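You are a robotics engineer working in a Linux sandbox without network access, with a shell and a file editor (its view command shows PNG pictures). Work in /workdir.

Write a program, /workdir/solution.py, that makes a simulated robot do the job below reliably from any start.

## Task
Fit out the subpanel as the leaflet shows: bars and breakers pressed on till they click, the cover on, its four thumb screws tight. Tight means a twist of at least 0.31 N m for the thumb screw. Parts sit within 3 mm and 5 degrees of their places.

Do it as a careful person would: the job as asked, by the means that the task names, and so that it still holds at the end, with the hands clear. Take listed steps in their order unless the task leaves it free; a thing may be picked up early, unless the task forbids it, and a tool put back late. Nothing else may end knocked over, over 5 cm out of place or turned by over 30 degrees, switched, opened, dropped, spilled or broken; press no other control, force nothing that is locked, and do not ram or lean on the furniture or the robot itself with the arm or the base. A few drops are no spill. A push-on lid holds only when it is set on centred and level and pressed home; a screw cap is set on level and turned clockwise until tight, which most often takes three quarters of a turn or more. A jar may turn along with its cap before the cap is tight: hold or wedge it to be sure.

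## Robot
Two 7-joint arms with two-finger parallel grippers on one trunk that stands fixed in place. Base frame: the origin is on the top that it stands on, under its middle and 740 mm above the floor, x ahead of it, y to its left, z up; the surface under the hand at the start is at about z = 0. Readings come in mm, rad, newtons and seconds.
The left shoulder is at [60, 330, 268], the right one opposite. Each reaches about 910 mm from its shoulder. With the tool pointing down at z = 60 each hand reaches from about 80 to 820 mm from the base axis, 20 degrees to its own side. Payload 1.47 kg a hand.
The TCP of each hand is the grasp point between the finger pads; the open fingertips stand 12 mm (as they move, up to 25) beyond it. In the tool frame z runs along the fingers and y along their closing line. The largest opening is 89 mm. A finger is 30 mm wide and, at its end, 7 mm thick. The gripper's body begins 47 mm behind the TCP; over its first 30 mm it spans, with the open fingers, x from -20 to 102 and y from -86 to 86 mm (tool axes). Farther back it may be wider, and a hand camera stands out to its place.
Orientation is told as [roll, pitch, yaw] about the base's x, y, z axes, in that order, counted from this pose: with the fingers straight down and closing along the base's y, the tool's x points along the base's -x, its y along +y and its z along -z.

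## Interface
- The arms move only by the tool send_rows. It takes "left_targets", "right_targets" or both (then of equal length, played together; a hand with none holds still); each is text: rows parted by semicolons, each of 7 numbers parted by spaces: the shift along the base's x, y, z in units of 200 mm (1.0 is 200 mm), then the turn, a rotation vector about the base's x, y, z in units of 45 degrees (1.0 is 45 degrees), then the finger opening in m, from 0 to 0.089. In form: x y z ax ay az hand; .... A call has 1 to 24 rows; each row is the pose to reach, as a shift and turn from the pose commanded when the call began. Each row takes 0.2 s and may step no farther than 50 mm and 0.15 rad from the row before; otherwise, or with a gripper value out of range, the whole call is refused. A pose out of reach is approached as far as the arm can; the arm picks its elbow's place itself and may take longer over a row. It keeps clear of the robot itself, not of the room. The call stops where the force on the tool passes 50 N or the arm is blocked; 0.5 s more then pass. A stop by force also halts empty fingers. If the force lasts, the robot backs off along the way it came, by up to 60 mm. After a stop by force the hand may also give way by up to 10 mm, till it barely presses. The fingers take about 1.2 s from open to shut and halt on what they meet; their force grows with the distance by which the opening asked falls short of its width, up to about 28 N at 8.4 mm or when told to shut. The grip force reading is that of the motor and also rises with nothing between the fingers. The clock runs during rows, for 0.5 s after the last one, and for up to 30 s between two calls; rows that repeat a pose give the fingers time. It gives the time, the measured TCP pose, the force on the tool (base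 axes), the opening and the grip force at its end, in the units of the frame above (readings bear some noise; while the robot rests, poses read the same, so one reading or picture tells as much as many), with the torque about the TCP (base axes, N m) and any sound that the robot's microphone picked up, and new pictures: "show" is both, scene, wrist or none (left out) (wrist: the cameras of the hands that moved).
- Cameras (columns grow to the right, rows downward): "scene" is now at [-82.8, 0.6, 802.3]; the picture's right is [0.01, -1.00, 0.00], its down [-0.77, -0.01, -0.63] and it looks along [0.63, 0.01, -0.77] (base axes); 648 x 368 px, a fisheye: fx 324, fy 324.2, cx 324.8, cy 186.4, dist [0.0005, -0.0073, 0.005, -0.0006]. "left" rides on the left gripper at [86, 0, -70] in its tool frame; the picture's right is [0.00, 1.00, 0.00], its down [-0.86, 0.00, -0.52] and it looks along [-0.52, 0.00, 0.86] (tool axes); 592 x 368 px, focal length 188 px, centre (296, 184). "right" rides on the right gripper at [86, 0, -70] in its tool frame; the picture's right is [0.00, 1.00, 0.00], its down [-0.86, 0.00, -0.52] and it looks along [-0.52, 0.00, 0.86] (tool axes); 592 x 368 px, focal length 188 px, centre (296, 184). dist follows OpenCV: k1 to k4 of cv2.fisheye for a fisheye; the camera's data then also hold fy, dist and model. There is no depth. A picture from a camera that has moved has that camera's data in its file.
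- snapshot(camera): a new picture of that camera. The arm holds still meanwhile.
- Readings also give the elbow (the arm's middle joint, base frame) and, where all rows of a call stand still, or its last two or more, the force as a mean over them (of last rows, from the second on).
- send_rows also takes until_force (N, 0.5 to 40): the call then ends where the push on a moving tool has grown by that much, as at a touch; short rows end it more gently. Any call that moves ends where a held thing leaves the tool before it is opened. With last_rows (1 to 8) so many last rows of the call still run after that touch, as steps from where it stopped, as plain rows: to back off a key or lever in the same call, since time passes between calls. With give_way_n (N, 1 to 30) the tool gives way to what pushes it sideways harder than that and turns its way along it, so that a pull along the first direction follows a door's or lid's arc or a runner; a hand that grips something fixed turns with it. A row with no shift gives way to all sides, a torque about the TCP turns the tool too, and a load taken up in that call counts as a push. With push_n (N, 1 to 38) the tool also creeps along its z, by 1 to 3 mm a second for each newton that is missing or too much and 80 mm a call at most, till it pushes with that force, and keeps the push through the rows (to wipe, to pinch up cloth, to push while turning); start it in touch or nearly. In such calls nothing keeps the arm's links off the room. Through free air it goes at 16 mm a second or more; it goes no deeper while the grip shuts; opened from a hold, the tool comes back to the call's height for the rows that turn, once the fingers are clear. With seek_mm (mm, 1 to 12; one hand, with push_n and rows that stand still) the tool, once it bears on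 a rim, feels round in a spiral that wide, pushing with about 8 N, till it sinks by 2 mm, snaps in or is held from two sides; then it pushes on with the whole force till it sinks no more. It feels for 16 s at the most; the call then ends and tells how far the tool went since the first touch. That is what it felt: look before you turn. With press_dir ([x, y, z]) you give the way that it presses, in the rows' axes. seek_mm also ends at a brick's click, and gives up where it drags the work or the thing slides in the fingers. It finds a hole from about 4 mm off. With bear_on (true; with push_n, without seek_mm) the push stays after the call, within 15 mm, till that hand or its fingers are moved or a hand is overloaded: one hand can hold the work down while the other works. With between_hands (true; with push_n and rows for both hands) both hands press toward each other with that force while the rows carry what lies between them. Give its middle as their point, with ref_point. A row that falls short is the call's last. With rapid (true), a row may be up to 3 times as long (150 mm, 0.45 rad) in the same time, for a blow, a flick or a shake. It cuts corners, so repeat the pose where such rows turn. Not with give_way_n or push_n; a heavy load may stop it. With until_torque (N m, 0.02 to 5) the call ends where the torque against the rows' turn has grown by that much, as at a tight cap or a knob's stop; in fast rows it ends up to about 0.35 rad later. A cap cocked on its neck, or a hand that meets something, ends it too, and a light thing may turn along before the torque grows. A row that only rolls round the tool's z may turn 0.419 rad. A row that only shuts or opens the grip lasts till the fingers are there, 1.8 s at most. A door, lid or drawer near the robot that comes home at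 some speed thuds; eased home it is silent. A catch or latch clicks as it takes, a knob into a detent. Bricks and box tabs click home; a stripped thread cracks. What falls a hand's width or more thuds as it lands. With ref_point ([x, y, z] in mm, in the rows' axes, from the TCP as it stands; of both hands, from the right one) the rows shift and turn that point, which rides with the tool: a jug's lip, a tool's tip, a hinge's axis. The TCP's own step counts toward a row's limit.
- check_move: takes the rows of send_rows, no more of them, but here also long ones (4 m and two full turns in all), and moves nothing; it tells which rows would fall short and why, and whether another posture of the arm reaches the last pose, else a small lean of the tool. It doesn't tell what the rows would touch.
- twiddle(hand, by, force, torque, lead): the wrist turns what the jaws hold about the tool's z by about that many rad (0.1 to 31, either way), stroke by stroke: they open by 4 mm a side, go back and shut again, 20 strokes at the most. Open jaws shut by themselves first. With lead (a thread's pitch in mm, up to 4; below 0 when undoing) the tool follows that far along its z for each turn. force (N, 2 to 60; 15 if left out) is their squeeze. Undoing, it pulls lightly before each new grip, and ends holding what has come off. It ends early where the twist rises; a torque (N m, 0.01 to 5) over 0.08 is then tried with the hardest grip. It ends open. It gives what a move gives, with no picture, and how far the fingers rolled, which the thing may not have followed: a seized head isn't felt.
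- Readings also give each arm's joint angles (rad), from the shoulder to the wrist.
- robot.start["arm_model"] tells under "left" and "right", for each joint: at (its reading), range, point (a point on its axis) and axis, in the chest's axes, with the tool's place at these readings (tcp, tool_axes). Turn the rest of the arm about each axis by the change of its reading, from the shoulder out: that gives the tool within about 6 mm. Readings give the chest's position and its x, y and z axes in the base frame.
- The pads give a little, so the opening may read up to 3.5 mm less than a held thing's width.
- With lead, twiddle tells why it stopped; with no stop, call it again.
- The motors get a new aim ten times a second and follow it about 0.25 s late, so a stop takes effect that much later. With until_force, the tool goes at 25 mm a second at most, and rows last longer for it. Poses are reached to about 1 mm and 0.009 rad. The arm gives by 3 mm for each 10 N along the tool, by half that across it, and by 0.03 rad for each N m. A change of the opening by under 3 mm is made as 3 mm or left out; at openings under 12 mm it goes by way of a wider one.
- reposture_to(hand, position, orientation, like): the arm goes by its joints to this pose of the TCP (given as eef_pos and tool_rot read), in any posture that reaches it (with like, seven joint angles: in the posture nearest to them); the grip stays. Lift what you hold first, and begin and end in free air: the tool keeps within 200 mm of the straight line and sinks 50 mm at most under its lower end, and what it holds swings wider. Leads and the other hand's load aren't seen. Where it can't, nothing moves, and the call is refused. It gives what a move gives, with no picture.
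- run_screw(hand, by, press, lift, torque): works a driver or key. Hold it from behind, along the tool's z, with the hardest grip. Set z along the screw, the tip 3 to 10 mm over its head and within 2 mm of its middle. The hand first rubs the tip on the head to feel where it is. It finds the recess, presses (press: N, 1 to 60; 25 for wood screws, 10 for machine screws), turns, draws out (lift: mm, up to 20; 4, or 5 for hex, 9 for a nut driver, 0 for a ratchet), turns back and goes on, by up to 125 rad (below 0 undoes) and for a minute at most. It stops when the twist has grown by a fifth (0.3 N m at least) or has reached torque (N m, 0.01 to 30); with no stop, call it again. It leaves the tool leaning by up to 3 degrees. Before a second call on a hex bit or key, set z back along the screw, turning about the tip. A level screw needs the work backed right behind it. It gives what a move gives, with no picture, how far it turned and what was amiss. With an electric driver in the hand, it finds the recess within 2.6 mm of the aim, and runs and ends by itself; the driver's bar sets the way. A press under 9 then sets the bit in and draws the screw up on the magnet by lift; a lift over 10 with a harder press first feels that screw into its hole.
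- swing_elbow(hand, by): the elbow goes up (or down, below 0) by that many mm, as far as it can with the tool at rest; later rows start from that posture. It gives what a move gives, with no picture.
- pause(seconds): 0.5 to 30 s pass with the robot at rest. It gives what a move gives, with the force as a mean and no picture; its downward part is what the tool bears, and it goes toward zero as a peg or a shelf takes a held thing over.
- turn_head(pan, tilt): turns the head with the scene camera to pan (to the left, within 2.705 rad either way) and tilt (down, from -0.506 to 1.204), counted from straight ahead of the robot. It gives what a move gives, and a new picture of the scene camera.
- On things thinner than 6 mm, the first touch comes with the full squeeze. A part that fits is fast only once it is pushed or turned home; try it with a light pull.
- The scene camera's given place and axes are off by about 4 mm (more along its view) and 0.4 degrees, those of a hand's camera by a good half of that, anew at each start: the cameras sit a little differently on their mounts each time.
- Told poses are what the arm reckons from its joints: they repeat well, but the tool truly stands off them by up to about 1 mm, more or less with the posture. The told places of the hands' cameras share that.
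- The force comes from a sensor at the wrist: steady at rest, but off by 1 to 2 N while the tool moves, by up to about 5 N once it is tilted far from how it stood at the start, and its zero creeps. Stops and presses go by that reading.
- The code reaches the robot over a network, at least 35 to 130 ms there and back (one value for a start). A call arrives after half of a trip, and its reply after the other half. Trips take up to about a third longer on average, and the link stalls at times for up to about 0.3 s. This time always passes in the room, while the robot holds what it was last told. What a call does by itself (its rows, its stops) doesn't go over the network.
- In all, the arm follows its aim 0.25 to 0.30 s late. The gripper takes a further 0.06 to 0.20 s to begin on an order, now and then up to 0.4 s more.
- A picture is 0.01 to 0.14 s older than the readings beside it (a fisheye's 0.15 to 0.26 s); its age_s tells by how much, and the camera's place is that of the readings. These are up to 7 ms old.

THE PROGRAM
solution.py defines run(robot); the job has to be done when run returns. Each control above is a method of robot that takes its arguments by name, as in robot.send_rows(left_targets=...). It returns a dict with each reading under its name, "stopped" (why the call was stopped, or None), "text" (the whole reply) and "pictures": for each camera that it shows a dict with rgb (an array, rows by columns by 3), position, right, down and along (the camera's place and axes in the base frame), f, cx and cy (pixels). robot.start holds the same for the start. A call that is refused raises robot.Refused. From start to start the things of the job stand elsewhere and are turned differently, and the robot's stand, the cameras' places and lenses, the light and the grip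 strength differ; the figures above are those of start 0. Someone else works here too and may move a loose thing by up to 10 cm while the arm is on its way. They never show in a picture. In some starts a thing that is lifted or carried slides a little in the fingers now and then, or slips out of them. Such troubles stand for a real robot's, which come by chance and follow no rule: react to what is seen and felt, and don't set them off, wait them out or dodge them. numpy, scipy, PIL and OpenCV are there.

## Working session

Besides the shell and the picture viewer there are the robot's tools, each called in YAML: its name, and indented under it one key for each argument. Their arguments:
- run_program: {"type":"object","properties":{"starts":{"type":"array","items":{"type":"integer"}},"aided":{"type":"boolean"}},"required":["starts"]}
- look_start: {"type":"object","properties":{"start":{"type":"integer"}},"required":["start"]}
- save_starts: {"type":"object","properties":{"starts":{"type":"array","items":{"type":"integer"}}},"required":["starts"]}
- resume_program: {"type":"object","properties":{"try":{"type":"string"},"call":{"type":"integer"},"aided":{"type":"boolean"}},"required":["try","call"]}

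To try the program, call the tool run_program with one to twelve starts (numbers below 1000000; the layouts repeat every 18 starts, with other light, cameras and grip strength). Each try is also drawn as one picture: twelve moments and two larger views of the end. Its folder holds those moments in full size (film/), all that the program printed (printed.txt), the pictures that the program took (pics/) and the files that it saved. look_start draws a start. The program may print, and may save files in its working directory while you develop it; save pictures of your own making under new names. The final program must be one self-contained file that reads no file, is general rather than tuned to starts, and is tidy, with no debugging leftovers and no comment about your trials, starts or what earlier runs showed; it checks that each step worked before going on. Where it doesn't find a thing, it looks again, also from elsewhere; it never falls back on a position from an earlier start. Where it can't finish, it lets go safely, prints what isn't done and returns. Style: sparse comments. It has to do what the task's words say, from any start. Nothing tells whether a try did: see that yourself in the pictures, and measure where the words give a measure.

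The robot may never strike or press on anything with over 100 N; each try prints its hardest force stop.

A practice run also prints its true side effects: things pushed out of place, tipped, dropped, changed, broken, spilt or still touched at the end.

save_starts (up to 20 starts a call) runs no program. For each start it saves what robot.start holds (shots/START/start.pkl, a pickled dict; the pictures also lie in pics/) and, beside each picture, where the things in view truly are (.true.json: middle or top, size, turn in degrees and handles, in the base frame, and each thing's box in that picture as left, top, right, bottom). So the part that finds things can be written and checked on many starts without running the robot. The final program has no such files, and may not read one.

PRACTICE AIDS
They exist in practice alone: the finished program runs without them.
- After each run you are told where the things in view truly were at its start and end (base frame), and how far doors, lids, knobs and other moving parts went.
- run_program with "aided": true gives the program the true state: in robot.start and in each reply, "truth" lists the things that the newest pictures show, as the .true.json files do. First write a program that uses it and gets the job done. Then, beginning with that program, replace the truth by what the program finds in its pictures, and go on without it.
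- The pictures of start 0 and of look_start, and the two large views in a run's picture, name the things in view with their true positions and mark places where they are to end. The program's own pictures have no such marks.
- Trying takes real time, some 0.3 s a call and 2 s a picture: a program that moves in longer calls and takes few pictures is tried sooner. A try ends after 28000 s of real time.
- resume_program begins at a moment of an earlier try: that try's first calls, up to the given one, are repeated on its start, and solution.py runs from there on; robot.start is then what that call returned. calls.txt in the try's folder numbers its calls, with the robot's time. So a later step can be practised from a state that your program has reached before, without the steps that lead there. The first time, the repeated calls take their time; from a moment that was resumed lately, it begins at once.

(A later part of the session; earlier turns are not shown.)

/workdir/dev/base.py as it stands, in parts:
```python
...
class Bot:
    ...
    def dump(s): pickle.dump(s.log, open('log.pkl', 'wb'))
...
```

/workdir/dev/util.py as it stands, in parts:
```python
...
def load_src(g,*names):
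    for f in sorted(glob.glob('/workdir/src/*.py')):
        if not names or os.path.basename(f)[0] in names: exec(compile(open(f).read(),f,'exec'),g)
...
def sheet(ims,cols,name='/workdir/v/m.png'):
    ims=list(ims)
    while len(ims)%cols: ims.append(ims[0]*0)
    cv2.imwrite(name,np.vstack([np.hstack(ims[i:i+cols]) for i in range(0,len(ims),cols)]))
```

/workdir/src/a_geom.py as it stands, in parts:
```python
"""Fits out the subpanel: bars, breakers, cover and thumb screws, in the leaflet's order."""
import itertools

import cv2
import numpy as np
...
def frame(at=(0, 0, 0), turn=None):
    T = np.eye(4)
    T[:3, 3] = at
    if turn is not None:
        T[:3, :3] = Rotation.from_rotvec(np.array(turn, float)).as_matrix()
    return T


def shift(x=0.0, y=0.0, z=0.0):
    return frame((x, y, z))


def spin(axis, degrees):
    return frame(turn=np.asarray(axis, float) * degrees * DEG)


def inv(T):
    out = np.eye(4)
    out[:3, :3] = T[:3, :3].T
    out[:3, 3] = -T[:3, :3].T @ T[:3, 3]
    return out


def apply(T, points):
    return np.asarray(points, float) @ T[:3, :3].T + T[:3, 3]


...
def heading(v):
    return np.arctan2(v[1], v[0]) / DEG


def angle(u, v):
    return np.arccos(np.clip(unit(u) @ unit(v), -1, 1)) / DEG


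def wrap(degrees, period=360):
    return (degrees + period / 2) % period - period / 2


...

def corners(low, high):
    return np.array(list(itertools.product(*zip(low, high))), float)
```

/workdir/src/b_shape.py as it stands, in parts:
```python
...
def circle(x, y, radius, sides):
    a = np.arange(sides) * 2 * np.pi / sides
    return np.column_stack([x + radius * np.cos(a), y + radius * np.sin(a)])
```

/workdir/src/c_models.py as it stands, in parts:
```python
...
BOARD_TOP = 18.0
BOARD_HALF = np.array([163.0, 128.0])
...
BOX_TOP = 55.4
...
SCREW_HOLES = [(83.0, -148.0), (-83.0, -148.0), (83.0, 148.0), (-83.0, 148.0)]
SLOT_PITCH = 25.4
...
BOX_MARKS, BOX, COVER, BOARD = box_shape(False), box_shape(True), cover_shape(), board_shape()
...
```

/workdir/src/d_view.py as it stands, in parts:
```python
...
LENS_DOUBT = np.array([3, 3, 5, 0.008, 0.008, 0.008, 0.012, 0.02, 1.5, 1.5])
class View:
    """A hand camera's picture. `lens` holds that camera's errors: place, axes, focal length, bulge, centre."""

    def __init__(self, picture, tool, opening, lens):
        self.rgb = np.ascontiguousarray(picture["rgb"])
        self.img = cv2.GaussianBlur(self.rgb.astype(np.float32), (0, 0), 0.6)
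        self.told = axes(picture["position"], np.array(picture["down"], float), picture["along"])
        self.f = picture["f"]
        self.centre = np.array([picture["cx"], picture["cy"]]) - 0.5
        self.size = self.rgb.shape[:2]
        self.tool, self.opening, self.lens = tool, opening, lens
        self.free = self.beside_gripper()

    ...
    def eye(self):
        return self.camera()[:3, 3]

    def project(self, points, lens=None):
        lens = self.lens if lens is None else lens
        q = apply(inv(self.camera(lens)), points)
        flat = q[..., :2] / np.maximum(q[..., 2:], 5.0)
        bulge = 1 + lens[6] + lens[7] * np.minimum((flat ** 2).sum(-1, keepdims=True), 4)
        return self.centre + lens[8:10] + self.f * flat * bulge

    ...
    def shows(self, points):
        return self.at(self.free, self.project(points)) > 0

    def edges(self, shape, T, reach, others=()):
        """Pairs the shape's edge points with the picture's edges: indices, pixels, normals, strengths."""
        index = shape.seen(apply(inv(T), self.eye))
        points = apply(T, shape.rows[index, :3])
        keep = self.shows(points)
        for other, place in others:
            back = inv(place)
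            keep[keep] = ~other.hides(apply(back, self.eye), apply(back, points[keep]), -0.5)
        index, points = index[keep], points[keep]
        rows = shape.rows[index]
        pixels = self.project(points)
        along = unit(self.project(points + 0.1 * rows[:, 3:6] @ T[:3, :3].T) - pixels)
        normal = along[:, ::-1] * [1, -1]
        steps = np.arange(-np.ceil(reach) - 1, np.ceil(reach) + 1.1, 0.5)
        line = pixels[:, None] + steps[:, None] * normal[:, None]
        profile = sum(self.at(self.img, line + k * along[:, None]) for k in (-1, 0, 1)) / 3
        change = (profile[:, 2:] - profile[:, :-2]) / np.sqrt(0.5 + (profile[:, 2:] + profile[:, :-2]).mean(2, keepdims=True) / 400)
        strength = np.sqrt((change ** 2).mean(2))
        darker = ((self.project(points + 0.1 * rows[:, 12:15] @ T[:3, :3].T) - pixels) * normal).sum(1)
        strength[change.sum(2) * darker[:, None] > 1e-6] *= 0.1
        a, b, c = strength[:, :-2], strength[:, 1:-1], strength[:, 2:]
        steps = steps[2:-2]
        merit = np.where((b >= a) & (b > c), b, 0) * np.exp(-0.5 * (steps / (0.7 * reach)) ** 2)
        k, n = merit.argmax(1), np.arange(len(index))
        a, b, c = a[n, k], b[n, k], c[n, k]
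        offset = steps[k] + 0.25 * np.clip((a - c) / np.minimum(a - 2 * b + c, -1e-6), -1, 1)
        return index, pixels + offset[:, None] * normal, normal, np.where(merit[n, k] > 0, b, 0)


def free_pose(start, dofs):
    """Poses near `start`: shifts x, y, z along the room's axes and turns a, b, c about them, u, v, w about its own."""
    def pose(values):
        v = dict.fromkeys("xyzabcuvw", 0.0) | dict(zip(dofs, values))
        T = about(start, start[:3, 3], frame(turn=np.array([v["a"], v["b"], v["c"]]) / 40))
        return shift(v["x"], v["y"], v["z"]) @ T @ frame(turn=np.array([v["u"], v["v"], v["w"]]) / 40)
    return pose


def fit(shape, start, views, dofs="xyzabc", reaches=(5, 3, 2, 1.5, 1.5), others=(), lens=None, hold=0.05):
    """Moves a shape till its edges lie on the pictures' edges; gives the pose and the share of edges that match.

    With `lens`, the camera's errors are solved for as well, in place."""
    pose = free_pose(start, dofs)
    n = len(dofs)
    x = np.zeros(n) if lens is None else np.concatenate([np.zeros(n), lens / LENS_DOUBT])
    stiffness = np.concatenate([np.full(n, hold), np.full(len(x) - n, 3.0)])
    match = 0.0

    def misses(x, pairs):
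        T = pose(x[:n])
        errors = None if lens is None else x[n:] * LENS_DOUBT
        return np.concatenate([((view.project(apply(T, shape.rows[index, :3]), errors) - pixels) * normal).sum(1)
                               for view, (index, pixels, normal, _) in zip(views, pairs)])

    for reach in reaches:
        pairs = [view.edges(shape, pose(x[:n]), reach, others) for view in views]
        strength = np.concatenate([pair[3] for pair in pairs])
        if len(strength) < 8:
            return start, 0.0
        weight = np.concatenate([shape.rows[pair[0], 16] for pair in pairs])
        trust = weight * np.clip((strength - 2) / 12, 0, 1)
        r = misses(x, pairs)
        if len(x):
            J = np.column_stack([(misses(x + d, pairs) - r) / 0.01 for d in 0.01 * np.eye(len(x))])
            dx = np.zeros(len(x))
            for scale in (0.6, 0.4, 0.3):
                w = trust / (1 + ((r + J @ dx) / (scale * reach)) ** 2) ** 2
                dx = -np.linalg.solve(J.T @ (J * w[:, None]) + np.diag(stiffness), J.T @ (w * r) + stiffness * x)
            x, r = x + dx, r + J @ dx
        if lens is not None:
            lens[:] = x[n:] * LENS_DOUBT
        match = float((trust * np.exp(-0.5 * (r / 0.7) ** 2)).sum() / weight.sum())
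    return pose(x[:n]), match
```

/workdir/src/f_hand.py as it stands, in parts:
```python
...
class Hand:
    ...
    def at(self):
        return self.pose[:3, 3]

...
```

View /workdir/v/m.png

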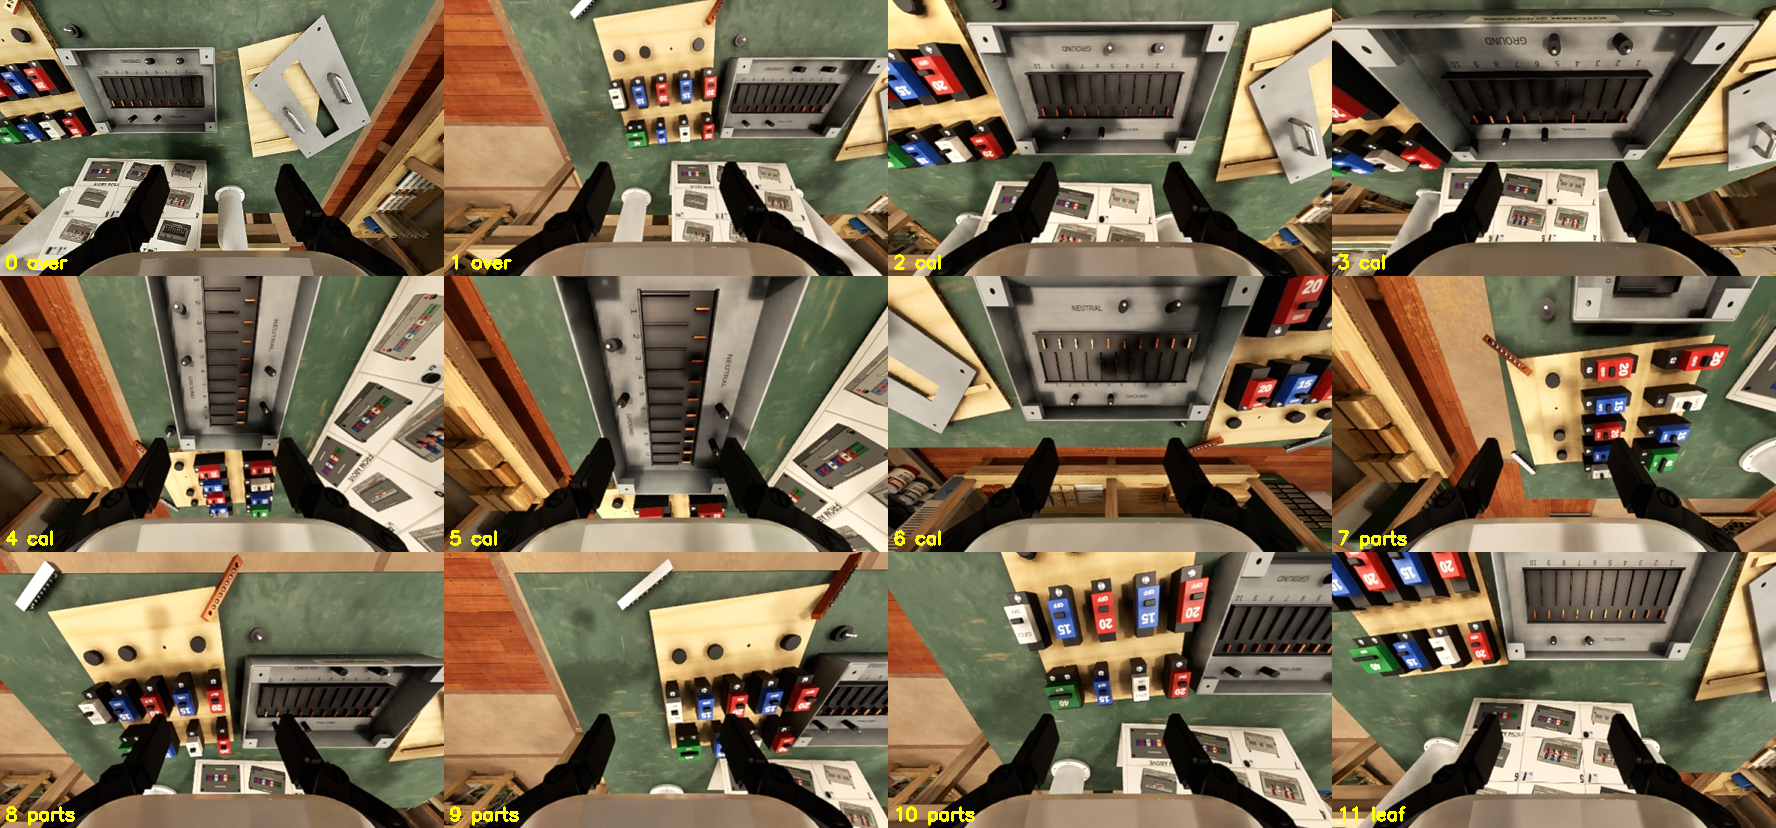

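```bash
cd /workdir; cat > dev/data.py <<'E'
import sys; sys.path.insert(0,'/workdir/dev')
from util import *
def runs(s): return f'/workdir/runs/00{8 if s in (0,1,2,3,4,5,6,8) else 9}_start{s}'
BOXY={0:-120,1:-120,2:-120,3:-20,4:-20,5:-120,6:-120,7:-70,8:-120,9:-20,10:-120,11:-20,12:-20,13:80,14:-70,15:-120,16:-120,17:-70}
def log(s): return pickle.load(open((runs(s) if isinstance(s,int) else s)+'/log.pkl','rb'))
def views(g,L,own=False):
    lens={'left':np.zeros(10),'right':np.zeros(10)}
    return [g['View'](l,l['tool'],l['opening'],l['lens'] if own else lens[l['cam']]) for l in L]
E
python3 - <<'E'
import sys; sys.path.insert(0,'dev')
from data import *
load_src(globals())
ims=[]
for s in range(18):
    L=log(s); V=views(globals(),L)
    v=V[-1] if len(V)>11 else V[2]
    yy,xx=np.mgrid[330:130:-1,BOXY[s]+330:BOXY[s]-200:-1]
    best=None
    P=np.stack([xx*0+yy,xx,np.clip((300-yy)*1.1,0,400)],-1).astype(float)
    im=v.at(v.rgb,v.project(P))[...,::-1].copy(); cv2.putText(im,str(s),(5,20),0,.7,(0,255,255),2); ims.append(im)
    if s in(2,7,13):print(s,np.array([np.r_[l.get('joints',[0]*7),l.get('elbow',[0]*3)] for l in L]).round(1))
sheet(ims,3)
E
```

```text
2 [[0 0 0 0 0 0 0 0 0 0]
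 [0 0 0 0 0 0 0 0 0 0]
 [0 0 0 0 0 0 0 0 0 0]
 [0 0 0 0 0 0 0 0 0 0]
 [0 0 0 0 0 0 0 0 0 0]
 [0 0 0 0 0 0 0 0 0 0]
 [0 0 0 0 0 0 0 0 0 0]
 [0 0 0 0 0 0 0 0 0 0]
 [0 0 0 0 0 0 0 0 0 0]
 [0 0 0 0 0 0 0 0 0 0]
 [0 0 0 0 0 0 0 0 0 0]
 [0 0 0 0 0 0 0 0 0 0]]
7 [[   0.    -0.1    0.     1.9    0.     1.4    0.1   74.  -327.   565.1]
 [   0.1   -0.     0.1    1.8    0.     1.4    0.3  110.   315.9  561. ]
 [   0.5    0.3    0.4    1.8   -0.1    1.1    0.9  171.   252.2  533. ]
 [   0.4    0.7    0.4    1.3   -0.     1.4    0.7  259.   220.1  460.9]
 [   0.1    0.3    0.7    1.8   -0.2    1.1   -0.7  189.2  281.   531.9]
 [   0.2    0.5    0.6    1.7   -0.3    1.    -0.6  229.   256.   502. ]
 [   0.1    0.6    0.9    1.5   -0.5    1.2   -2.1  250.   276.9  491.1]
 [  -0.3    0.4    0.6    1.7   -0.3    1.1   -1.2  225.9  345.2  514.8]
 [   0.     0.3    0.4    1.7   -0.1    1.1    0.4  205.1  311.   526.8]
 [  -0.3    0.2    0.2    1.8   -0.1    1.1   -0.1  180.   357.   539.1]
 [  -0.2   -0.2    0.3    2.3    0.1    1.     0.1   46.9  310.9  565. ]
 [   0.    -0.1    0.7    2.1    0.     1.1    0.7   80.9  296.   562.9]]
13 [[   0.    -0.1    0.     1.9    0.     1.4    0.1   73.9 -327.   565.1]
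 [   0.1   -0.     0.2    1.8    0.     1.4    0.3  108.9  316.1  561.1]
 [   0.2    0.     0.4    2.1   -0.     1.     0.6  113.   299.8  558.9]
 [   0.2    0.5    0.3    1.7    0.     1.3    0.5  227.1  281.   510. ]
 [   0.     0.1    0.5    2.1   -0.     1.    -1.1  124.1  306.2  558.1]
 [   0.1    0.2    0.5    2.1   -0.1    0.9   -0.9  171.   297.9  541.9]
 [  -0.1    0.2    0.7    1.9   -0.2    1.1   -2.5  172.   309.1  543.1]
 [  -0.3    0.3    0.3    1.7   -0.1    1.1   -1.5  205.9  356.   525.9]
 [  -0.1    0.2    0.1    1.9   -0.     1.     0.1  179.   330.   541. ]
 [  -0.3    0.4   -0.     1.7    0.     1.1   -0.4  202.9  383.3  523.9]
 [  -0.2   -0.2    0.     2.3    0.     1.    -0.2   52.1  326.1  565.8]
 [   0.    -0.3    0.4    2.3    0.1    1.1    0.3    8.9  312.   561.1]]
```

View /workdir/v/m.png

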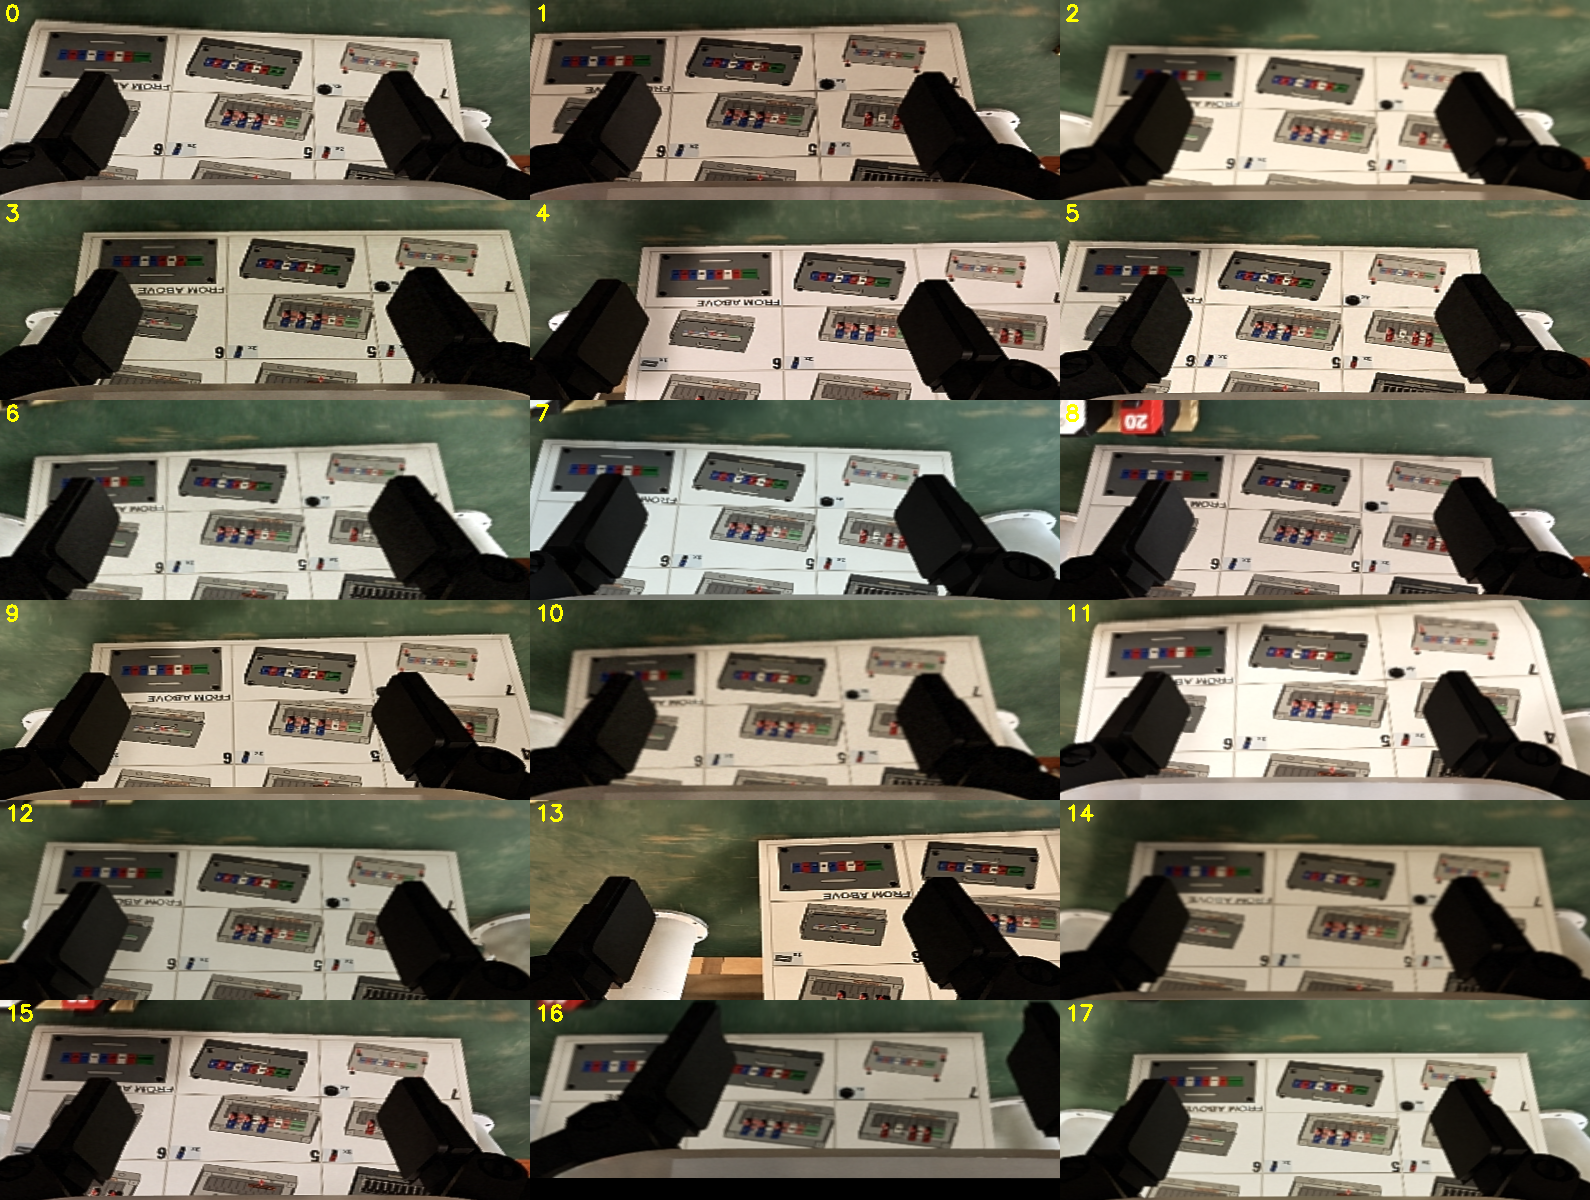

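```bash
cd /workdir
cat > dev/c1.py <<'E'
import sys,time; sys.path.insert(0,'/workdir/dev')
from data import *
load_src(globals())
out={}
for s in range(18):
    L=log(s); V=views(globals(),L); vs=[v for v,l in zip(V,L) if l['tag']=='cal']; lens=vs[0].lens; t=time.time()
    box=shift(498+5,BOXY[s]-5,0)
    for shape,reaches in ((BOX_MARKS,(10,8,6,4,3)),(BOX,(3,2,1.5,1.5))):
        box,m=fit(shape,box,vs,'xyc',reaches,lens=lens)
    out[s]=(lens.copy(),box)
    g=[]
    for v in V[1:]:
        P=apply(box,[(x+dx,y+dy,BOX_TOP) for x,y in SCREW_HOLES for dx in(-8,8) for dy in (-8,8)]); P=P[v.shows(P)]
        if len(P)>3: c=np.median(v.at(v.img,v.project(P)),0); g.append(np.r_[c.mean(),np.log(c[0]/c[1])*100,np.log(c[2]/c[1])*100])
    g=np.array(g)
    print(s,box[:2,3],'%.2f'%heading(box[:3,0]),'%.2f'%m,(lens/LENS_DOUBT).round(1),'%.1fs'%(time.time()-t),g.mean(0).round(),g.std(0).round())
pickle.dump(out,open('v/cal.pkl','wb'))
E
python3 dev/c1.py
```

```text
0 [ 497.49 -119.77] -0.24 0.89 [ 0.1 -0.1 -1.1 -0.5 -1.   0.6  0.4  0.   0.   0.2] 0.2s [167.   4.  -7.] [17.  0.  1.]
1 [ 497.88 -120.08] -0.02 0.88 [ 0.4  0.  -0.8 -0.1  0.4  0.   0.3  0.  -0.   0.1] 0.2s [157.   8.  -8.] [14.  1.  1.]
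2 [ 497.9  -119.78] -0.09 0.80 [-0.3  0.2 -0.3  0.2  0.   0.3 -0.  -0.  -0.   0.4] 0.2s [197.   4.  -8.] [13.  1.  1.]
3 [498.66 -20.18] 0.11 0.89 [-0.8  0.4 -0.1 -0.5  0.4  0.4  0.4  0.1  0.1  0.1] 0.2s [174.   1.  -9.] [12.  1.  1.]
4 [496.53 -20.67] -0.03 0.86 [ 0.7 -0.5  0.9 -0.4 -0.1 -0.4 -0.1  0.   0.   0. ] 0.2s [186.   7.  -4.] [14.  0.  1.]
5 [ 497.97 -119.6 ] 0.08 0.89 [-0.5 -0.4  0.  -0.  -0.1 -0.   0.2  0.  -0.1  0.1] 0.2s [191.   6.  -7.] [17.  1.  1.]
6 [ 497.27 -119.22] 0.03 0.81 [-0.3 -0.1  0.6  0.4  0.1  0.4  0.  -0.   0.1  0.2] 0.2s [167.  -1.  -5.] [18.  0.  1.]
7 [497.71 -70.25] -0.24 0.86 [-0.7  0.   0.2 -0.3 -0.3  0.2  0.4  0.1 -0.1  0.1] 0.2s [180.  -6.   1.] [16.  1.  1.]
8 [ 498.51 -119.87] 0.12 0.85 [-0.5 -0.9 -0.2 -0.1  0.   0.8  0.1 -0.1 -0.2  0.1] 0.2s [187.   4.  -2.] [16.  1.  1.]
9 [499.12 -18.86] -0.20 0.88 [-0.2 -0.1  0.  -0.  -0.4  0.6  0.  -0.   0.1 -0. ] 0.2s [185.   5.  -9.] [9. 1. 1.]
10 [ 497.06 -120.2 ] -0.16 0.75 [ 0.2 -0.3 -0.4 -0.2 -0.3  0.2 -0.1 -0.  -0.1  0.2] 0.2s [169.   5.  -9.] [14.  1.  1.]
11 [497.38 -20.11] 0.12 0.87 [ 0.3  0.1 -1.1  0.  -0.3 -0.1  0.1  0.  -0.   0. ] 0.2s [185.   5.  -6.] [12.  1.  1.]
12 [497.71 -20.54] 0.19 0.85 [ 0.4 -1.   0.7  0.2  0.4  0.3  0.2  0.   0.   0.1] 0.2s [170.  -0.  -6.] [8. 1. 1.]
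13 [498.01  79.74] 0.13 0.88 [-0.8 -0.5  0.4 -0.4 -0.1 -0.6  0.3 -0.  -0.   0.3] 0.2s [192.   8. -10.] [10.  2.  2.]
14 [496.95 -70.5 ] 0.10 0.77 [-0.1 -0.3 -0.   0.   0.1 -0.1 -0.2 -0.  -0.1 -0. ] 0.2s [145.   7. -14.] [9. 1. 1.]
15 [ 497.54 -120.26] 0.01 0.88 [ 0.2 -0.6 -0.1  0.1 -0.2 -0.6  0.3  0.  -0.1  0.1] 0.2s [177.   5.  -4.] [20.  1.  1.]
16 [ 497.27 -120.89] -0.18 0.83 [ 0.  -0.1  0.2  0.4 -0.  -0.   0.2 -0.  -0.2  0.3] 0.0s [163.   1.  -6.] [1. 0. 0.]
17 [498.21 -70.03] -0.36 0.81 [ 0.2 -0.8 -0.1 -0.4 -0.8  0.7  0.2  0.   0.3  0.2] 0.2s [194.  -0.  -5.] [13.  0.  1.]
```

```bash
cd /workdir; cat > dev/c2.py <<'E'
import sys,time; sys.path.insert(0,'/workdir/dev')
from data import *
load_src(globals())
cal=pickle.load(open('v/cal.pkl','rb'))
ims=[]
for s in (0,1,3,4,6,7,10,11,12,14,15,17):
    L=log(s); V=views(globals(),L); V[1].lens[:],box=cal[s]
    v=V[2]; P=apply(box,[(x+dx,y+dy,BOX_TOP) for x,y in SCREW_HOLES for dx in(-8,8) for dy in (-8,8)]); c=np.median(v.at(v.img,v.project(P)),0)
    v=V[9]; im=np.clip(v.rgb*(c.mean()/c),0,255).astype(np.uint8)[:215,130:592,::-1].copy()
    cv2.putText(im,str(s),(5,20),0,.7,(0,255,255),2); ims.append(cv2.resize(im,None,fx=1.3,fy=1.3,interpolation=cv2.INTER_CUBIC))
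sheet(ims,3)
E
python3 dev/c2.py
```

```text
(no output)
```

View /workdir/v/m.png

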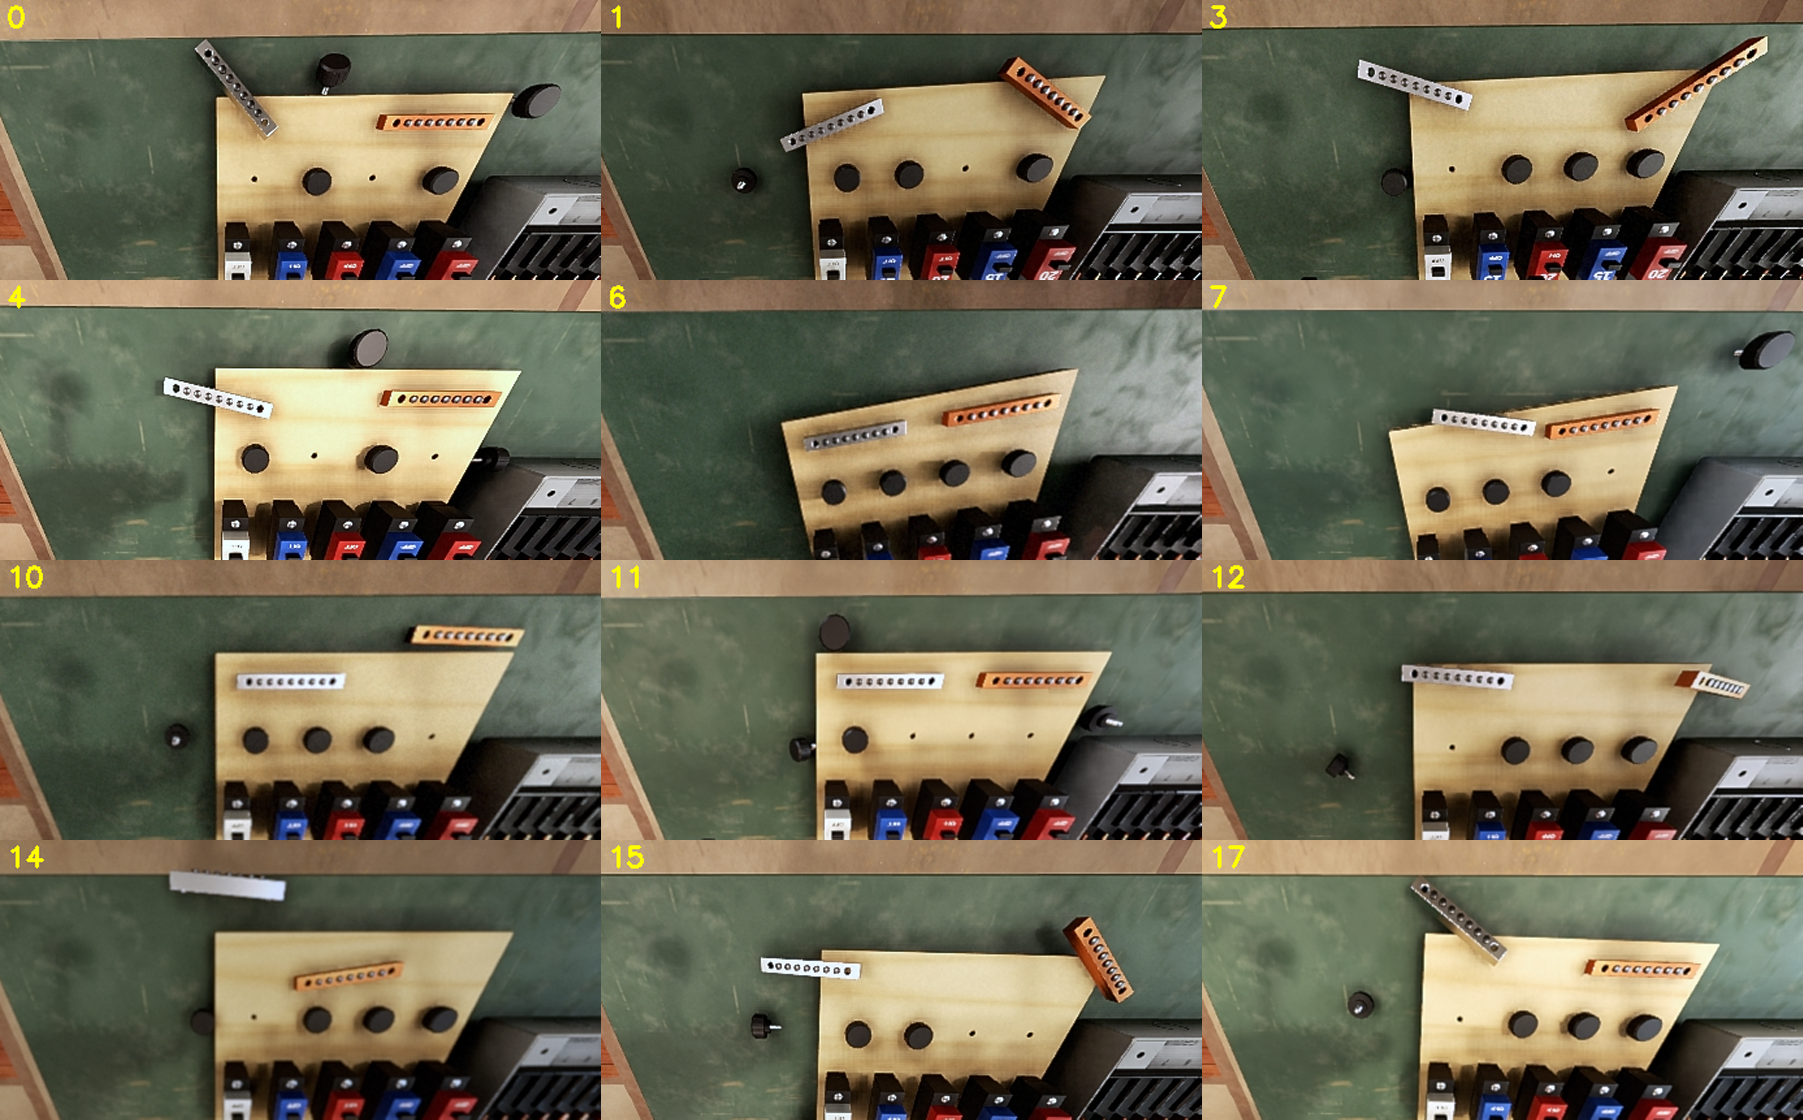

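```bash
cd /workdir; cat > dev/c3.py <<'E'
import sys,time; sys.path.insert(0,'/workdir/dev')
from data import *
load_src(globals())
cal=pickle.load(open('v/cal.pkl','rb'))
S={}
def add(k,v,P,g):
    P=np.array(P,float); P=P[v.shows(P)]
    if len(P): c=v.at(v.img,v.project(P))*g+8; S.setdefault(k,[]).append(np.c_[np.log(c[:,0]/c[:,1]),np.log(c[:,2]/c[:,1]),c.mean(1)])
for s in range(18):
    if s==16: continue
    L=log(s); V=views(globals(),L); V[1].lens[:],box=cal[s]
    v=V[2]; P=apply(box,[(x+dx,y+dy,BOX_TOP) for x,y in SCREW_HOLES for dx in(-8,8) for dy in (-8,8)]); c=np.median(v.at(v.img,v.project(P)),0); g=c.mean()/c
    tr=L[1]['truth']; B=[t for t in tr if 'breaker' in t['name'] and 'board' not in t['name']]
    yaw=B[0]['yaw']-90; gr=[t for t in B if 'double' in t['name']][0]; board=frame((*gr['centre'][:2],0))@spin(Z,yaw)@shift(110,-87,0)
    rng=np.random.default_rng(0)
    for v in [V[1]]+V[7:11]:
        add('mat',v,np.c_[rng.uniform(380,700,60),rng.uniform(520,620,60)+BOXY[s],np.zeros(60)],g)
        add('mat2',v,np.c_[rng.uniform(640,700,40),rng.uniform(-150,100,40)+BOXY[s],np.zeros(40)],g)
        add('wood',v,apply(board,np.c_[rng.uniform(108,120,30),rng.uniform(-120,120,30),np.full(30,18)]),g)
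        add('margin',v,np.c_[rng.uniform(730,745,20),rng.uniform(0,500,20)+BOXY[s],np.zeros(20)],g)
        for t in B:
            q=apply(inv(board),t['centre']); col=['red','white','blue','green'][int(np.argmin(abs(np.array([-109,-46,17,87])-q[1])))] if q[0]<-50 else ['red','blue','red','blue','white'][int(round(q[1]/54))+2]
            T=frame((*t['centre'][:2],18))@spin(Z,yaw)
            add(col,v,apply(T,np.c_[rng.uniform(-20,20,12),rng.choice([-9.5,9.5],12),np.full(12,55.6)]),g)
        for t in tr:
            if 'screw' in t['name'] and t['tilt']==0: add('knob',v,np.array(t['centre'])+np.c_[rng.uniform(-6,6,(8,2)),np.full(8,14)],g)
            if 'bar' in t['name'] and t['tilt']==0: add(t['name'],v,apply(frame(t['centre'])@spin(Z,t['yaw']),np.c_[rng.uniform(-44,44,30),rng.choice([-4.2,4.2],30),np.full(30,5.5)]),g)
    for v in V[1:3]:
        add('block',v,apply(box,np.c_[rng.uniform(-10,35,50),rng.uniform(-120,120,50),np.full(50,14)]),g)
        add('floor',v,apply(box,np.c_[rng.uniform(45,65,50),rng.uniform(-120,120,50),np.full(50,4)]),g)
    t=[t for t in L[0]['truth'] if 'cover' in t['name']][0]
    add('cover',V[0],apply(frame(t['centre'])@spin(Z,t['yaw']),np.c_[rng.uniform(70,140,60)*rng.choice([-1,1],60),rng.uniform(35,85,60)*rng.choice([-1,1],60),np.full(60,-17)]),1)
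for k,a in S.items():
    a=np.vstack(a); p=np.percentile(a,[3,15,50,85,97],axis=0); print('%-12s'%k,'u',p[:,0],'v',p[:,1],'l',p[:,2].round())
E
python3 dev/c3.py
```

```text
mat          u [-0.2  -0.16 -0.13 -0.08  0.01] v [-0.3  -0.26 -0.22 -0.2  -0.17] l [ 58.  71.  90. 116. 138.]
mat2         u [-0.17 -0.15 -0.12 -0.1  -0.07] v [-0.21 -0.19 -0.15 -0.1  -0.03] l [ 79.  94. 113. 131. 153.]
wood         u [0.02 0.07 0.1  0.14 0.18] v [-0.39 -0.34 -0.28 -0.21 -0.17] l [143. 167. 195. 219. 231.]
green        u [-0.96 -0.77 -0.48 -0.09  0.07] v [-0.79 -0.67 -0.48 -0.23 -0.08] l [ 12.  33.  79. 116. 150.]
red          u [0.25 0.61 1.   1.26 1.44] v [-0.27 -0.2  -0.14 -0.06 -0.  ] l [ 58.  87. 110. 135. 162.]
white        u [-0.06 -0.03 -0.    0.02  0.08] v [-0.09 -0.03 -0.    0.02  0.04] l [ 64. 198. 231. 251. 260.]
blue         u [-0.55 -0.44 -0.3  -0.13  0.03] v [0.16 0.4  0.57 0.69 0.77] l [ 59.  91. 118. 145. 170.]
ground bar   u [-0.    0.18  0.43  0.64  0.74] v [-0.67 -0.57 -0.45 -0.31 -0.08] l [ 71.  96. 140. 188. 231.]
knob         u [0.01 0.07 0.11 0.15 0.18] v [-0.15 -0.11 -0.07 -0.04  0.01] l [ 35.  43.  58.  82. 108.]
margin       u [0.13 0.16 0.2  0.25 0.29] v [-0.38 -0.32 -0.26 -0.23 -0.2 ] l [ 92. 112. 146. 172. 184.]
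block        u [-0.02  0.04  0.09  0.15  0.19] v [-0.16 -0.11 -0.06 -0.01  0.05] l [16. 28. 47. 66. 78.]
floor        u [-0.01  0.01  0.03  0.06  0.09] v [-0.1  -0.06 -0.03 -0.01  0.02] l [ 79. 109. 144. 170. 185.]
cover        u [-0.01  0.02  0.04  0.06  0.07] v [-0.12 -0.09 -0.06 -0.04  0.01] l [153. 170. 192. 213. 237.]
neutral bar  u [-0.06 -0.04  0.01  0.07  0.1 ] v [-0.13 -0.06  0.01  0.05  0.08] l [124. 163. 229. 251. 260.]
```

```bash
cd /workdir; python3 - <<'E'
s=open('src/d_view.py').read()
s=s.replace('''    """A hand camera's picture. `lens` holds that camera's errors: place, axes, focal length, bulge, centre."""

    def __init__(self, picture, tool, opening, lens):''','''    """A hand camera's picture, with that camera's errors (place, axes, focal length, bulge, centre) and colour gains."""

    def __init__(self, picture, tool, opening, lens, gain):''')
s=s.replace("self.tool, self.opening, self.lens = tool, opening, lens","self.tool, self.opening, self.lens, self.gain = tool, opening, lens, gain")
s=s.replace('''    def edges(self''','''    def colours(self, points):
        return self.at(self.img, self.project(points)) * self.gain

    def edges(self''')
s=s.replace('''def free_pose(''','''class Fit(NamedTuple):
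    pose: np.ndarray
    match: float
    evidence: float


def free_pose(''')
s=s.replace("gives the pose and the share of edges that match.","`match` is the share of edges that then agree.")
s=s.replace("    match = 0.0\n\n    def misses","\n    def misses")
s=s.replace("            return start, 0.0","            return Fit(start, 0.0, 0.0)")
s=s.replace('''        match = float((trust * np.exp(-0.5 * (r / 0.7) ** 2)).sum() / weight.sum())
    return pose(x[:n]), match''','''    match = float((trust * np.exp(-0.5 * (r / 0.7) ** 2)).sum() / weight.sum())
    return Fit(pose(x[:n]), match, (match - 0.3) * weight.sum())''')
s=s.replace("np.concatenate([np.full(n, hold), np.full","np.concatenate([np.ones(n) * hold, np.full")
open('src/d_view.py','w').write(s)
s=open('src/a_geom.py').read()
s=s.replace("import itertools\n","import itertools\nfrom typing import NamedTuple\n")
s=s.replace('''def corners(''','''def ramp(x, low, high):
    return np.clip((x - low) / (high - low), 0, 1)


def corners(''')
open('src/a_geom.py','w').write(s)
s=open('dev/data.py').read()
s=s.replace("    return [g['View'](l,l['tool'],l['opening'],l['lens'] if own else lens[l['cam']]) for l in L]","    gain={'left':np.ones(3),'right':np.ones(3)}\n    return [g['View'](l,l['tool'],l['opening'],l['lens'] if own else lens[l['cam']],l['gain'] if own else gain[l['cam']]) for l in L]")
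open('dev/data.py','w').write(s)
E
cat > src/e_find.py <<'E'


# ---------------------------------------------------------------- finding things

def chroma(rgb):
    rgb = rgb + 8
    return np.log(rgb[..., 0] / rgb[..., 1]), np.log(rgb[..., 2] / rgb[..., 1]), rgb.mean(-1)


def tone(rgb, name):
    """How well colours fit a material, from 0 to 1."""
    red, blue, light = chroma(rgb)
    plain = ramp(red, -0.09, -0.02) * ramp(red, 0.35, 0.25) * ramp(blue, -0.24, -0.14) * ramp(blue, 0.25, 0.15)
    return {"plain": lambda: plain,
            "grey": lambda: plain * ramp(light, 80, 120) * ramp(red - blue, 0.27, 0.18),
            "white": lambda: plain * ramp(light, 130, 180) * ramp(red - blue, 0.2, 0.1),
            "black": lambda: np.maximum(plain * ramp(light, 135, 90), ramp(light, 45, 30)),
            "wood": lambda: ramp(red, -0.04, 0.02) * ramp(red, 0.35, 0.25) * ramp(red - blue, 0.16, 0.26) * ramp(light, 60, 90),
            "red": lambda: ramp(red, 0.3, 0.6) * ramp(blue, -0.4, -0.28),
            "green": lambda: ramp(red, -0.22, -0.45) * ramp(blue, 0, -0.15),
            "blue": lambda: ramp(blue, 0.15, 0.35),
            "copper": lambda: ramp(red - blue, 0.2, 0.6)}[name]().astype(np.float32)


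def shade(shape, T, views, solid, name):
    """How well one solid of a shape shows that material."""
    hull = shape.hulls[solid]
    points = apply(T, np.vstack([hull.mean(0) + k * (hull - hull.mean(0)) for k in (0.25, 0.5, 0.75)]))
    values = np.concatenate([tone(view.colours(points), name)[view.shows(points)] for view in views])
    return float(values.mean()) if len(values) else 0.0


class Plan:
    """A picture laid flat on one level, with the things already known blanked out."""

    def __init__(self, view, level, step, known=()):
        self.step = step
        half = int(1.3 * (view.eye[2] - level) / step)
        grid = np.arange(-half, half + 1) * step
        self.points = np.dstack([*np.meshgrid(grid + view.eye[0], grid + view.eye[1]), np.full((len(grid),) * 2, level)])
        free = view.free.copy()
        for shape, T in known:
            for hull in shape.hulls:
                outline = view.project(apply(T, hull)).clip(-2000, 2000)
                cv2.fillConvexPoly(free, cv2.convexHull(np.round(outline).astype(np.int32)), 0)
        self.shown = view.shows(self.points).astype(np.float32)
        self.open = (view.at(free, view.project(self.points)) > 0) & (self.points[..., 0] > 250) & (self.points[..., 0] < 790)
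        self.rgb = view.colours(self.points).astype(np.float32)

    def tones(self, *names):
        return np.dstack([tone(self.rgb, name) * self.shown for name in names])

    def mean(self, image, size):
        return cv2.blur(image, tuple(int(v / self.step / 2) * 2 + 1 for v in size), borderType=cv2.BORDER_CONSTANT)

    def ring(self, image, inner, outer):
        a, b = np.prod(inner), np.prod(outer)
        return (self.mean(image, outer) * b - self.mean(image, inner) * a) / (b - a)

    def peaks(self, layers, measure, yaws, apart, least, most):
        """The best places and yaws for `measure`, which rates a pattern lying along x at each place."""
        n = len(layers)
        best, turned = np.zeros((n, n), np.float32), np.zeros((n, n))
        for yaw in yaws:
            turn = cv2.getRotationMatrix2D(((n - 1) / 2,) * 2, float(yaw), 1)
            score = measure(*cv2.split(cv2.warpAffine(layers, turn, (n, n))))
            score = cv2.warpAffine(score, turn, (n, n), flags=cv2.INTER_LINEAR | cv2.WARP_INVERSE_MAP)
            turned[score > best] = yaw
            best = np.maximum(best, score)
        best *= self.open
        found = []
        while len(found) < most and best.max() > least:
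            row, column = np.unravel_index(best.argmax(), best.shape)
            found.append((float(best[row, column]), self.points[row, column], turned[row, column]))
            cv2.circle(best, (int(column), int(row)), int(apart / self.step), 0, -1)
        return found


def best_fit(shape, guesses, views, dofs, reaches, others=(), keep=3):
    rough = sorted((fit(shape, T, views, dofs, reaches, others) for T in guesses), key=lambda f: -f.evidence)
    fine = [fit(shape, f.pose, views, dofs, (2, 1.5, 1.5), others) for f in rough[:keep]]
    return max(fine, key=lambda f: f.evidence, default=Fit(np.eye(4), 0.0, 0.0))


def find_box(view):
    """Looks for the dark slot block in its lighter tray, and balances the camera's colours on the tray's posts."""
    plan = Plan(view, 15, 3)
    red, blue, light = chroma(plan.rgb)
    layers = np.dstack([ramp(light, 100, 60), ramp(np.hypot(red, blue), 0.35, 0.2)]) * plan.shown[..., None]

    def measure(dark, dull):
        return plan.mean(dark, (70, 250)) - plan.ring(dark, (95, 275), (170, 300)) + plan.mean(dull, (190, 320)) - 1
    seeds = plan.peaks(layers.astype(np.float32), measure, range(0, 180, 4), 100, 0.05, 4)
    found = best_fit(BOX, [frame(at * [1, 1, 0]) @ spin(Z, yaw) for _, at, yaw in seeds], [view], "xyc", (8, 6, 4, 3))
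    if found.match < 0.45:
        return None
    posts = apply(found.pose, [(x + a, y + b, BOX_TOP) for x, y in SCREW_HOLES for a in (-8, 8) for b in (-8, 8)])
    grey = np.median(view.colours(posts[view.shows(posts)]), 0)
    view.gain *= grey.mean() / grey
    stabs = np.array([(x, (n - 4.5) * SLOT_PITCH + y, 18) for n in range(10) for x in (-29, -25, -21) for y in (-2, 0, 2)])
    return max((found.pose, found.pose @ spin(Z, 180)), key=lambda T: tone(view.colours(apply(T, stabs)), "copper").sum())


def find_cover(views, known):
    guesses = []
    for view in views:
        plan = Plan(view, 20, 3, known)

        def measure(grey):
            return (plan.ring(grey, (60, 270), (190, 320)) - 0.5 * plan.mean(grey, (36, 240))
                    - plan.ring(grey, (215, 345), (250, 380)))
        guesses += [frame(at) @ spin(Z, yaw) for _, at, yaw in plan.peaks(plan.tones("grey"), measure, range(0, 180, 3), 40, 0.2, 2)]
    found = best_fit(COVER, guesses, views, "xyzabc", (10, 8, 6, 4, 3, 2), known)
    return found.pose if found.match > 0.5 else None


def find_board(views, known):
    """The board, with its x toward the row of screw holes."""
    guesses = []
    for view in views:
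        plan = Plan(view, BOARD_TOP, 3)

        def measure(wood, black):
            return plan.mean(wood + 0.7 * black, 2 * BOARD_HALF) - plan.ring(wood, 2 * BOARD_HALF + 8, 2 * BOARD_HALF + 45)
        for _, at, yaw in plan.peaks(plan.tones("wood", "black"), measure, range(-45, 46, 3), 20, 0.3, 3):
            guesses.append(frame(at * [1, 1, 0]) @ spin(Z, yaw))
    found = best_fit(BOARD, guesses, views, "xyc", (10, 8, 6, 4, 3), known)
    return found.pose if found.match > 0.45 else None
E
cat > dev/c4.py <<'E'
import sys,time; sys.path.insert(0,'/workdir/dev')
from data import *
load_src(globals())
cal=pickle.load(open('v/cal.pkl','rb'))
_bf=best_fit; last=[]
def best_fit(*a,**k):
    f=_bf(*a,**k); last.append('%.2f'%f.match); return f
for s in range(18):
    L=log(s); V=views(globals(),L); t=time.time(); last.clear(); o=[]
    for v in V[:2]:
        b=find_box(v); o.append(None if b is None else np.r_[b[:2,3]-[498,BOXY[s]],heading(b[:3,0])].round(1))
    V[1].lens[:],box=cal[s]
    c=find_cover(V[:1],[(BOX,box)]); tc=[t for t in L[0]['truth'] if 'cover' in t['name']][0]
    o.append(None if c is None else np.r_[apply(c,(0,0,20))-tc['centre'],wrap(heading(c[:3,1])-tc['yaw'],180),angle(c[:3,2],Z)-tc['tilt']].round(1))
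    bo=find_board([V[1]]+V[8:10],[(BOX,box)]); gr=[t for t in L[1]['truth'] if 'double' in t['name']][0]; tb=frame((*gr['centre'][:2],0))@spin(Z,gr['yaw']-90)@shift(110,-87,0)
    o.append(None if bo is None else np.r_[bo[:2,3]-tb[:2,3],heading(bo[:3,0])-heading(tb[:3,0])].round(1))
    print(s,*o,*last,'%.1fs'%(time.time()-t))
E
python3 dev/c4.py
```

```text
0 [ 1.4  0.3 -0. ] [0.9 1.1 0.1] [ 2.1 -1.4  5.1 -0.2  0.2] [ 0.2  0.4 -0.1] 0.79 0.76 0.90 0.65 1.4s
1 None [-1.4  7.8 -0.1] [ 0.1 -1.2  2.3 -0.1 -0.2] [-0.1 -1.2 -0.2] 0.36 0.64 0.89 0.60 1.4s
2 [-1.7  1.7  0.2] [-1.5  0.5  0. ] [0.1 0.6 2.3 0.5 0.3] [ 0.1 -0.2 -0.2] 0.82 0.72 0.83 0.52 1.3s
3 [ 2.1 -1.4  0.1] [4.4 0.1 0.2] [ 2.2 -1.3  0.6 -0.5  0.3] [ 0.9 -0.7  0.1] 0.74 0.87 0.77 0.63 1.3s
4 [ 0.1 -2.7 -0.1] [-0.7 -1.1 -0.3] [ 0.2 -2.9  5.   0.   0.3] [-1.1 -1.7 -0. ] 0.91 0.68 0.83 0.70 1.3s
5 [-1.9 -3.5  0.1] [-0.7 -2.8  0.1] [-2.3 -2.8 -0.6 -0.2  0.3] [-0.1 -0.9  0.1] 0.68 0.87 0.81 0.68 1.3s
6 [0.3 2.  0.1] [-0.2 -1.7  0.3] [ 0.4  1.6  2.7 -0.3 -0.4] [0.6 0.6 0.5] 0.86 0.75 0.91 0.57 1.3s
7 [-2.6 -3.3 -0.1] [ 0.5 -4.4 -0.1] [-2.6 -2.7  2.8  0.4 -0.5] [-0.9 -1.6 -0.4] 0.74 0.77 0.80 0.61 1.2s
8 [-1.1  2.3  0.4] [1.1 0.3 0.4] [0.4 1.7 2.5 0.6 0.4] [ 1.8 -1.5  0.2] 0.85 0.75 0.90 0.56 1.3s
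9 [0.5 1.  0.1] [1.8 1.1 0.1] [ 1.2 -0.9  3.1 -0.3  0.3] [ 1.8  1.7 -0.1] 0.69 0.92 0.68 0.62 1.2s
10 [-0.7 -0.2 -0. ] [-2.1  1.6 -0.1] [-1.2 -0.7  2.5 -0.2 -0.3] [ 0.  -1.6 -0. ] 0.77 0.64 0.80 0.50 1.2s
11 None [-1.8  0.8  0.1] [-0.8  1.2  5.6 -0.3  0.2] [-0.4 -1.8  0.1] 0.38 0.69 0.86 0.69 1.2s
12 [-0.3  0.2  0. ] [-1.2  0.1  0.2] [ 0.3 -1.7  4.1 -0.2 -0.3] [-0.9 -1.5  0.3] 0.85 0.73 0.88 0.61 1.2s
13 [-0.4  2.3  0.1] [ 0.1 -3.7 -0. ] [-0.4  1.   3.2 -0.   0.1] [ 0.1 -1.6  0.2] 0.90 0.71 0.89 0.57 1.2s
14 [-2.7  2.2 -0.1] [-1.2 -0.8  0.1] [-3.4  1.7  1.5 -0.4  0.4] [-0.2 -2.8  0.1] 0.92 0.75 0.88 0.50 1.1s
15 [-1.6 -3.4  0.2] [-3.9 -1.9 -0.2] [-1.1 -1.7 -2.7  0.5  0.2] [-1.1 -1.4 -0.3] 0.59 0.81 0.89 0.61 1.4s
16 [-0.6 -0.8 -0.1] [-3.3 -2.7 -0. ] [-1.4 -2.5  6.   0.2 -0.3] [-0.5 -1.5  0.1] 0.73 0.77 0.83 0.54 1.0s
17 [ 0.8  0.6 -0.1] [-1.  -2.1  0.1] [-0.4  0.9  1.4 -0.3  0.3] [ 0.8  0.6 -0.1] 0.81 0.84 0.81 0.58 1.1s
```

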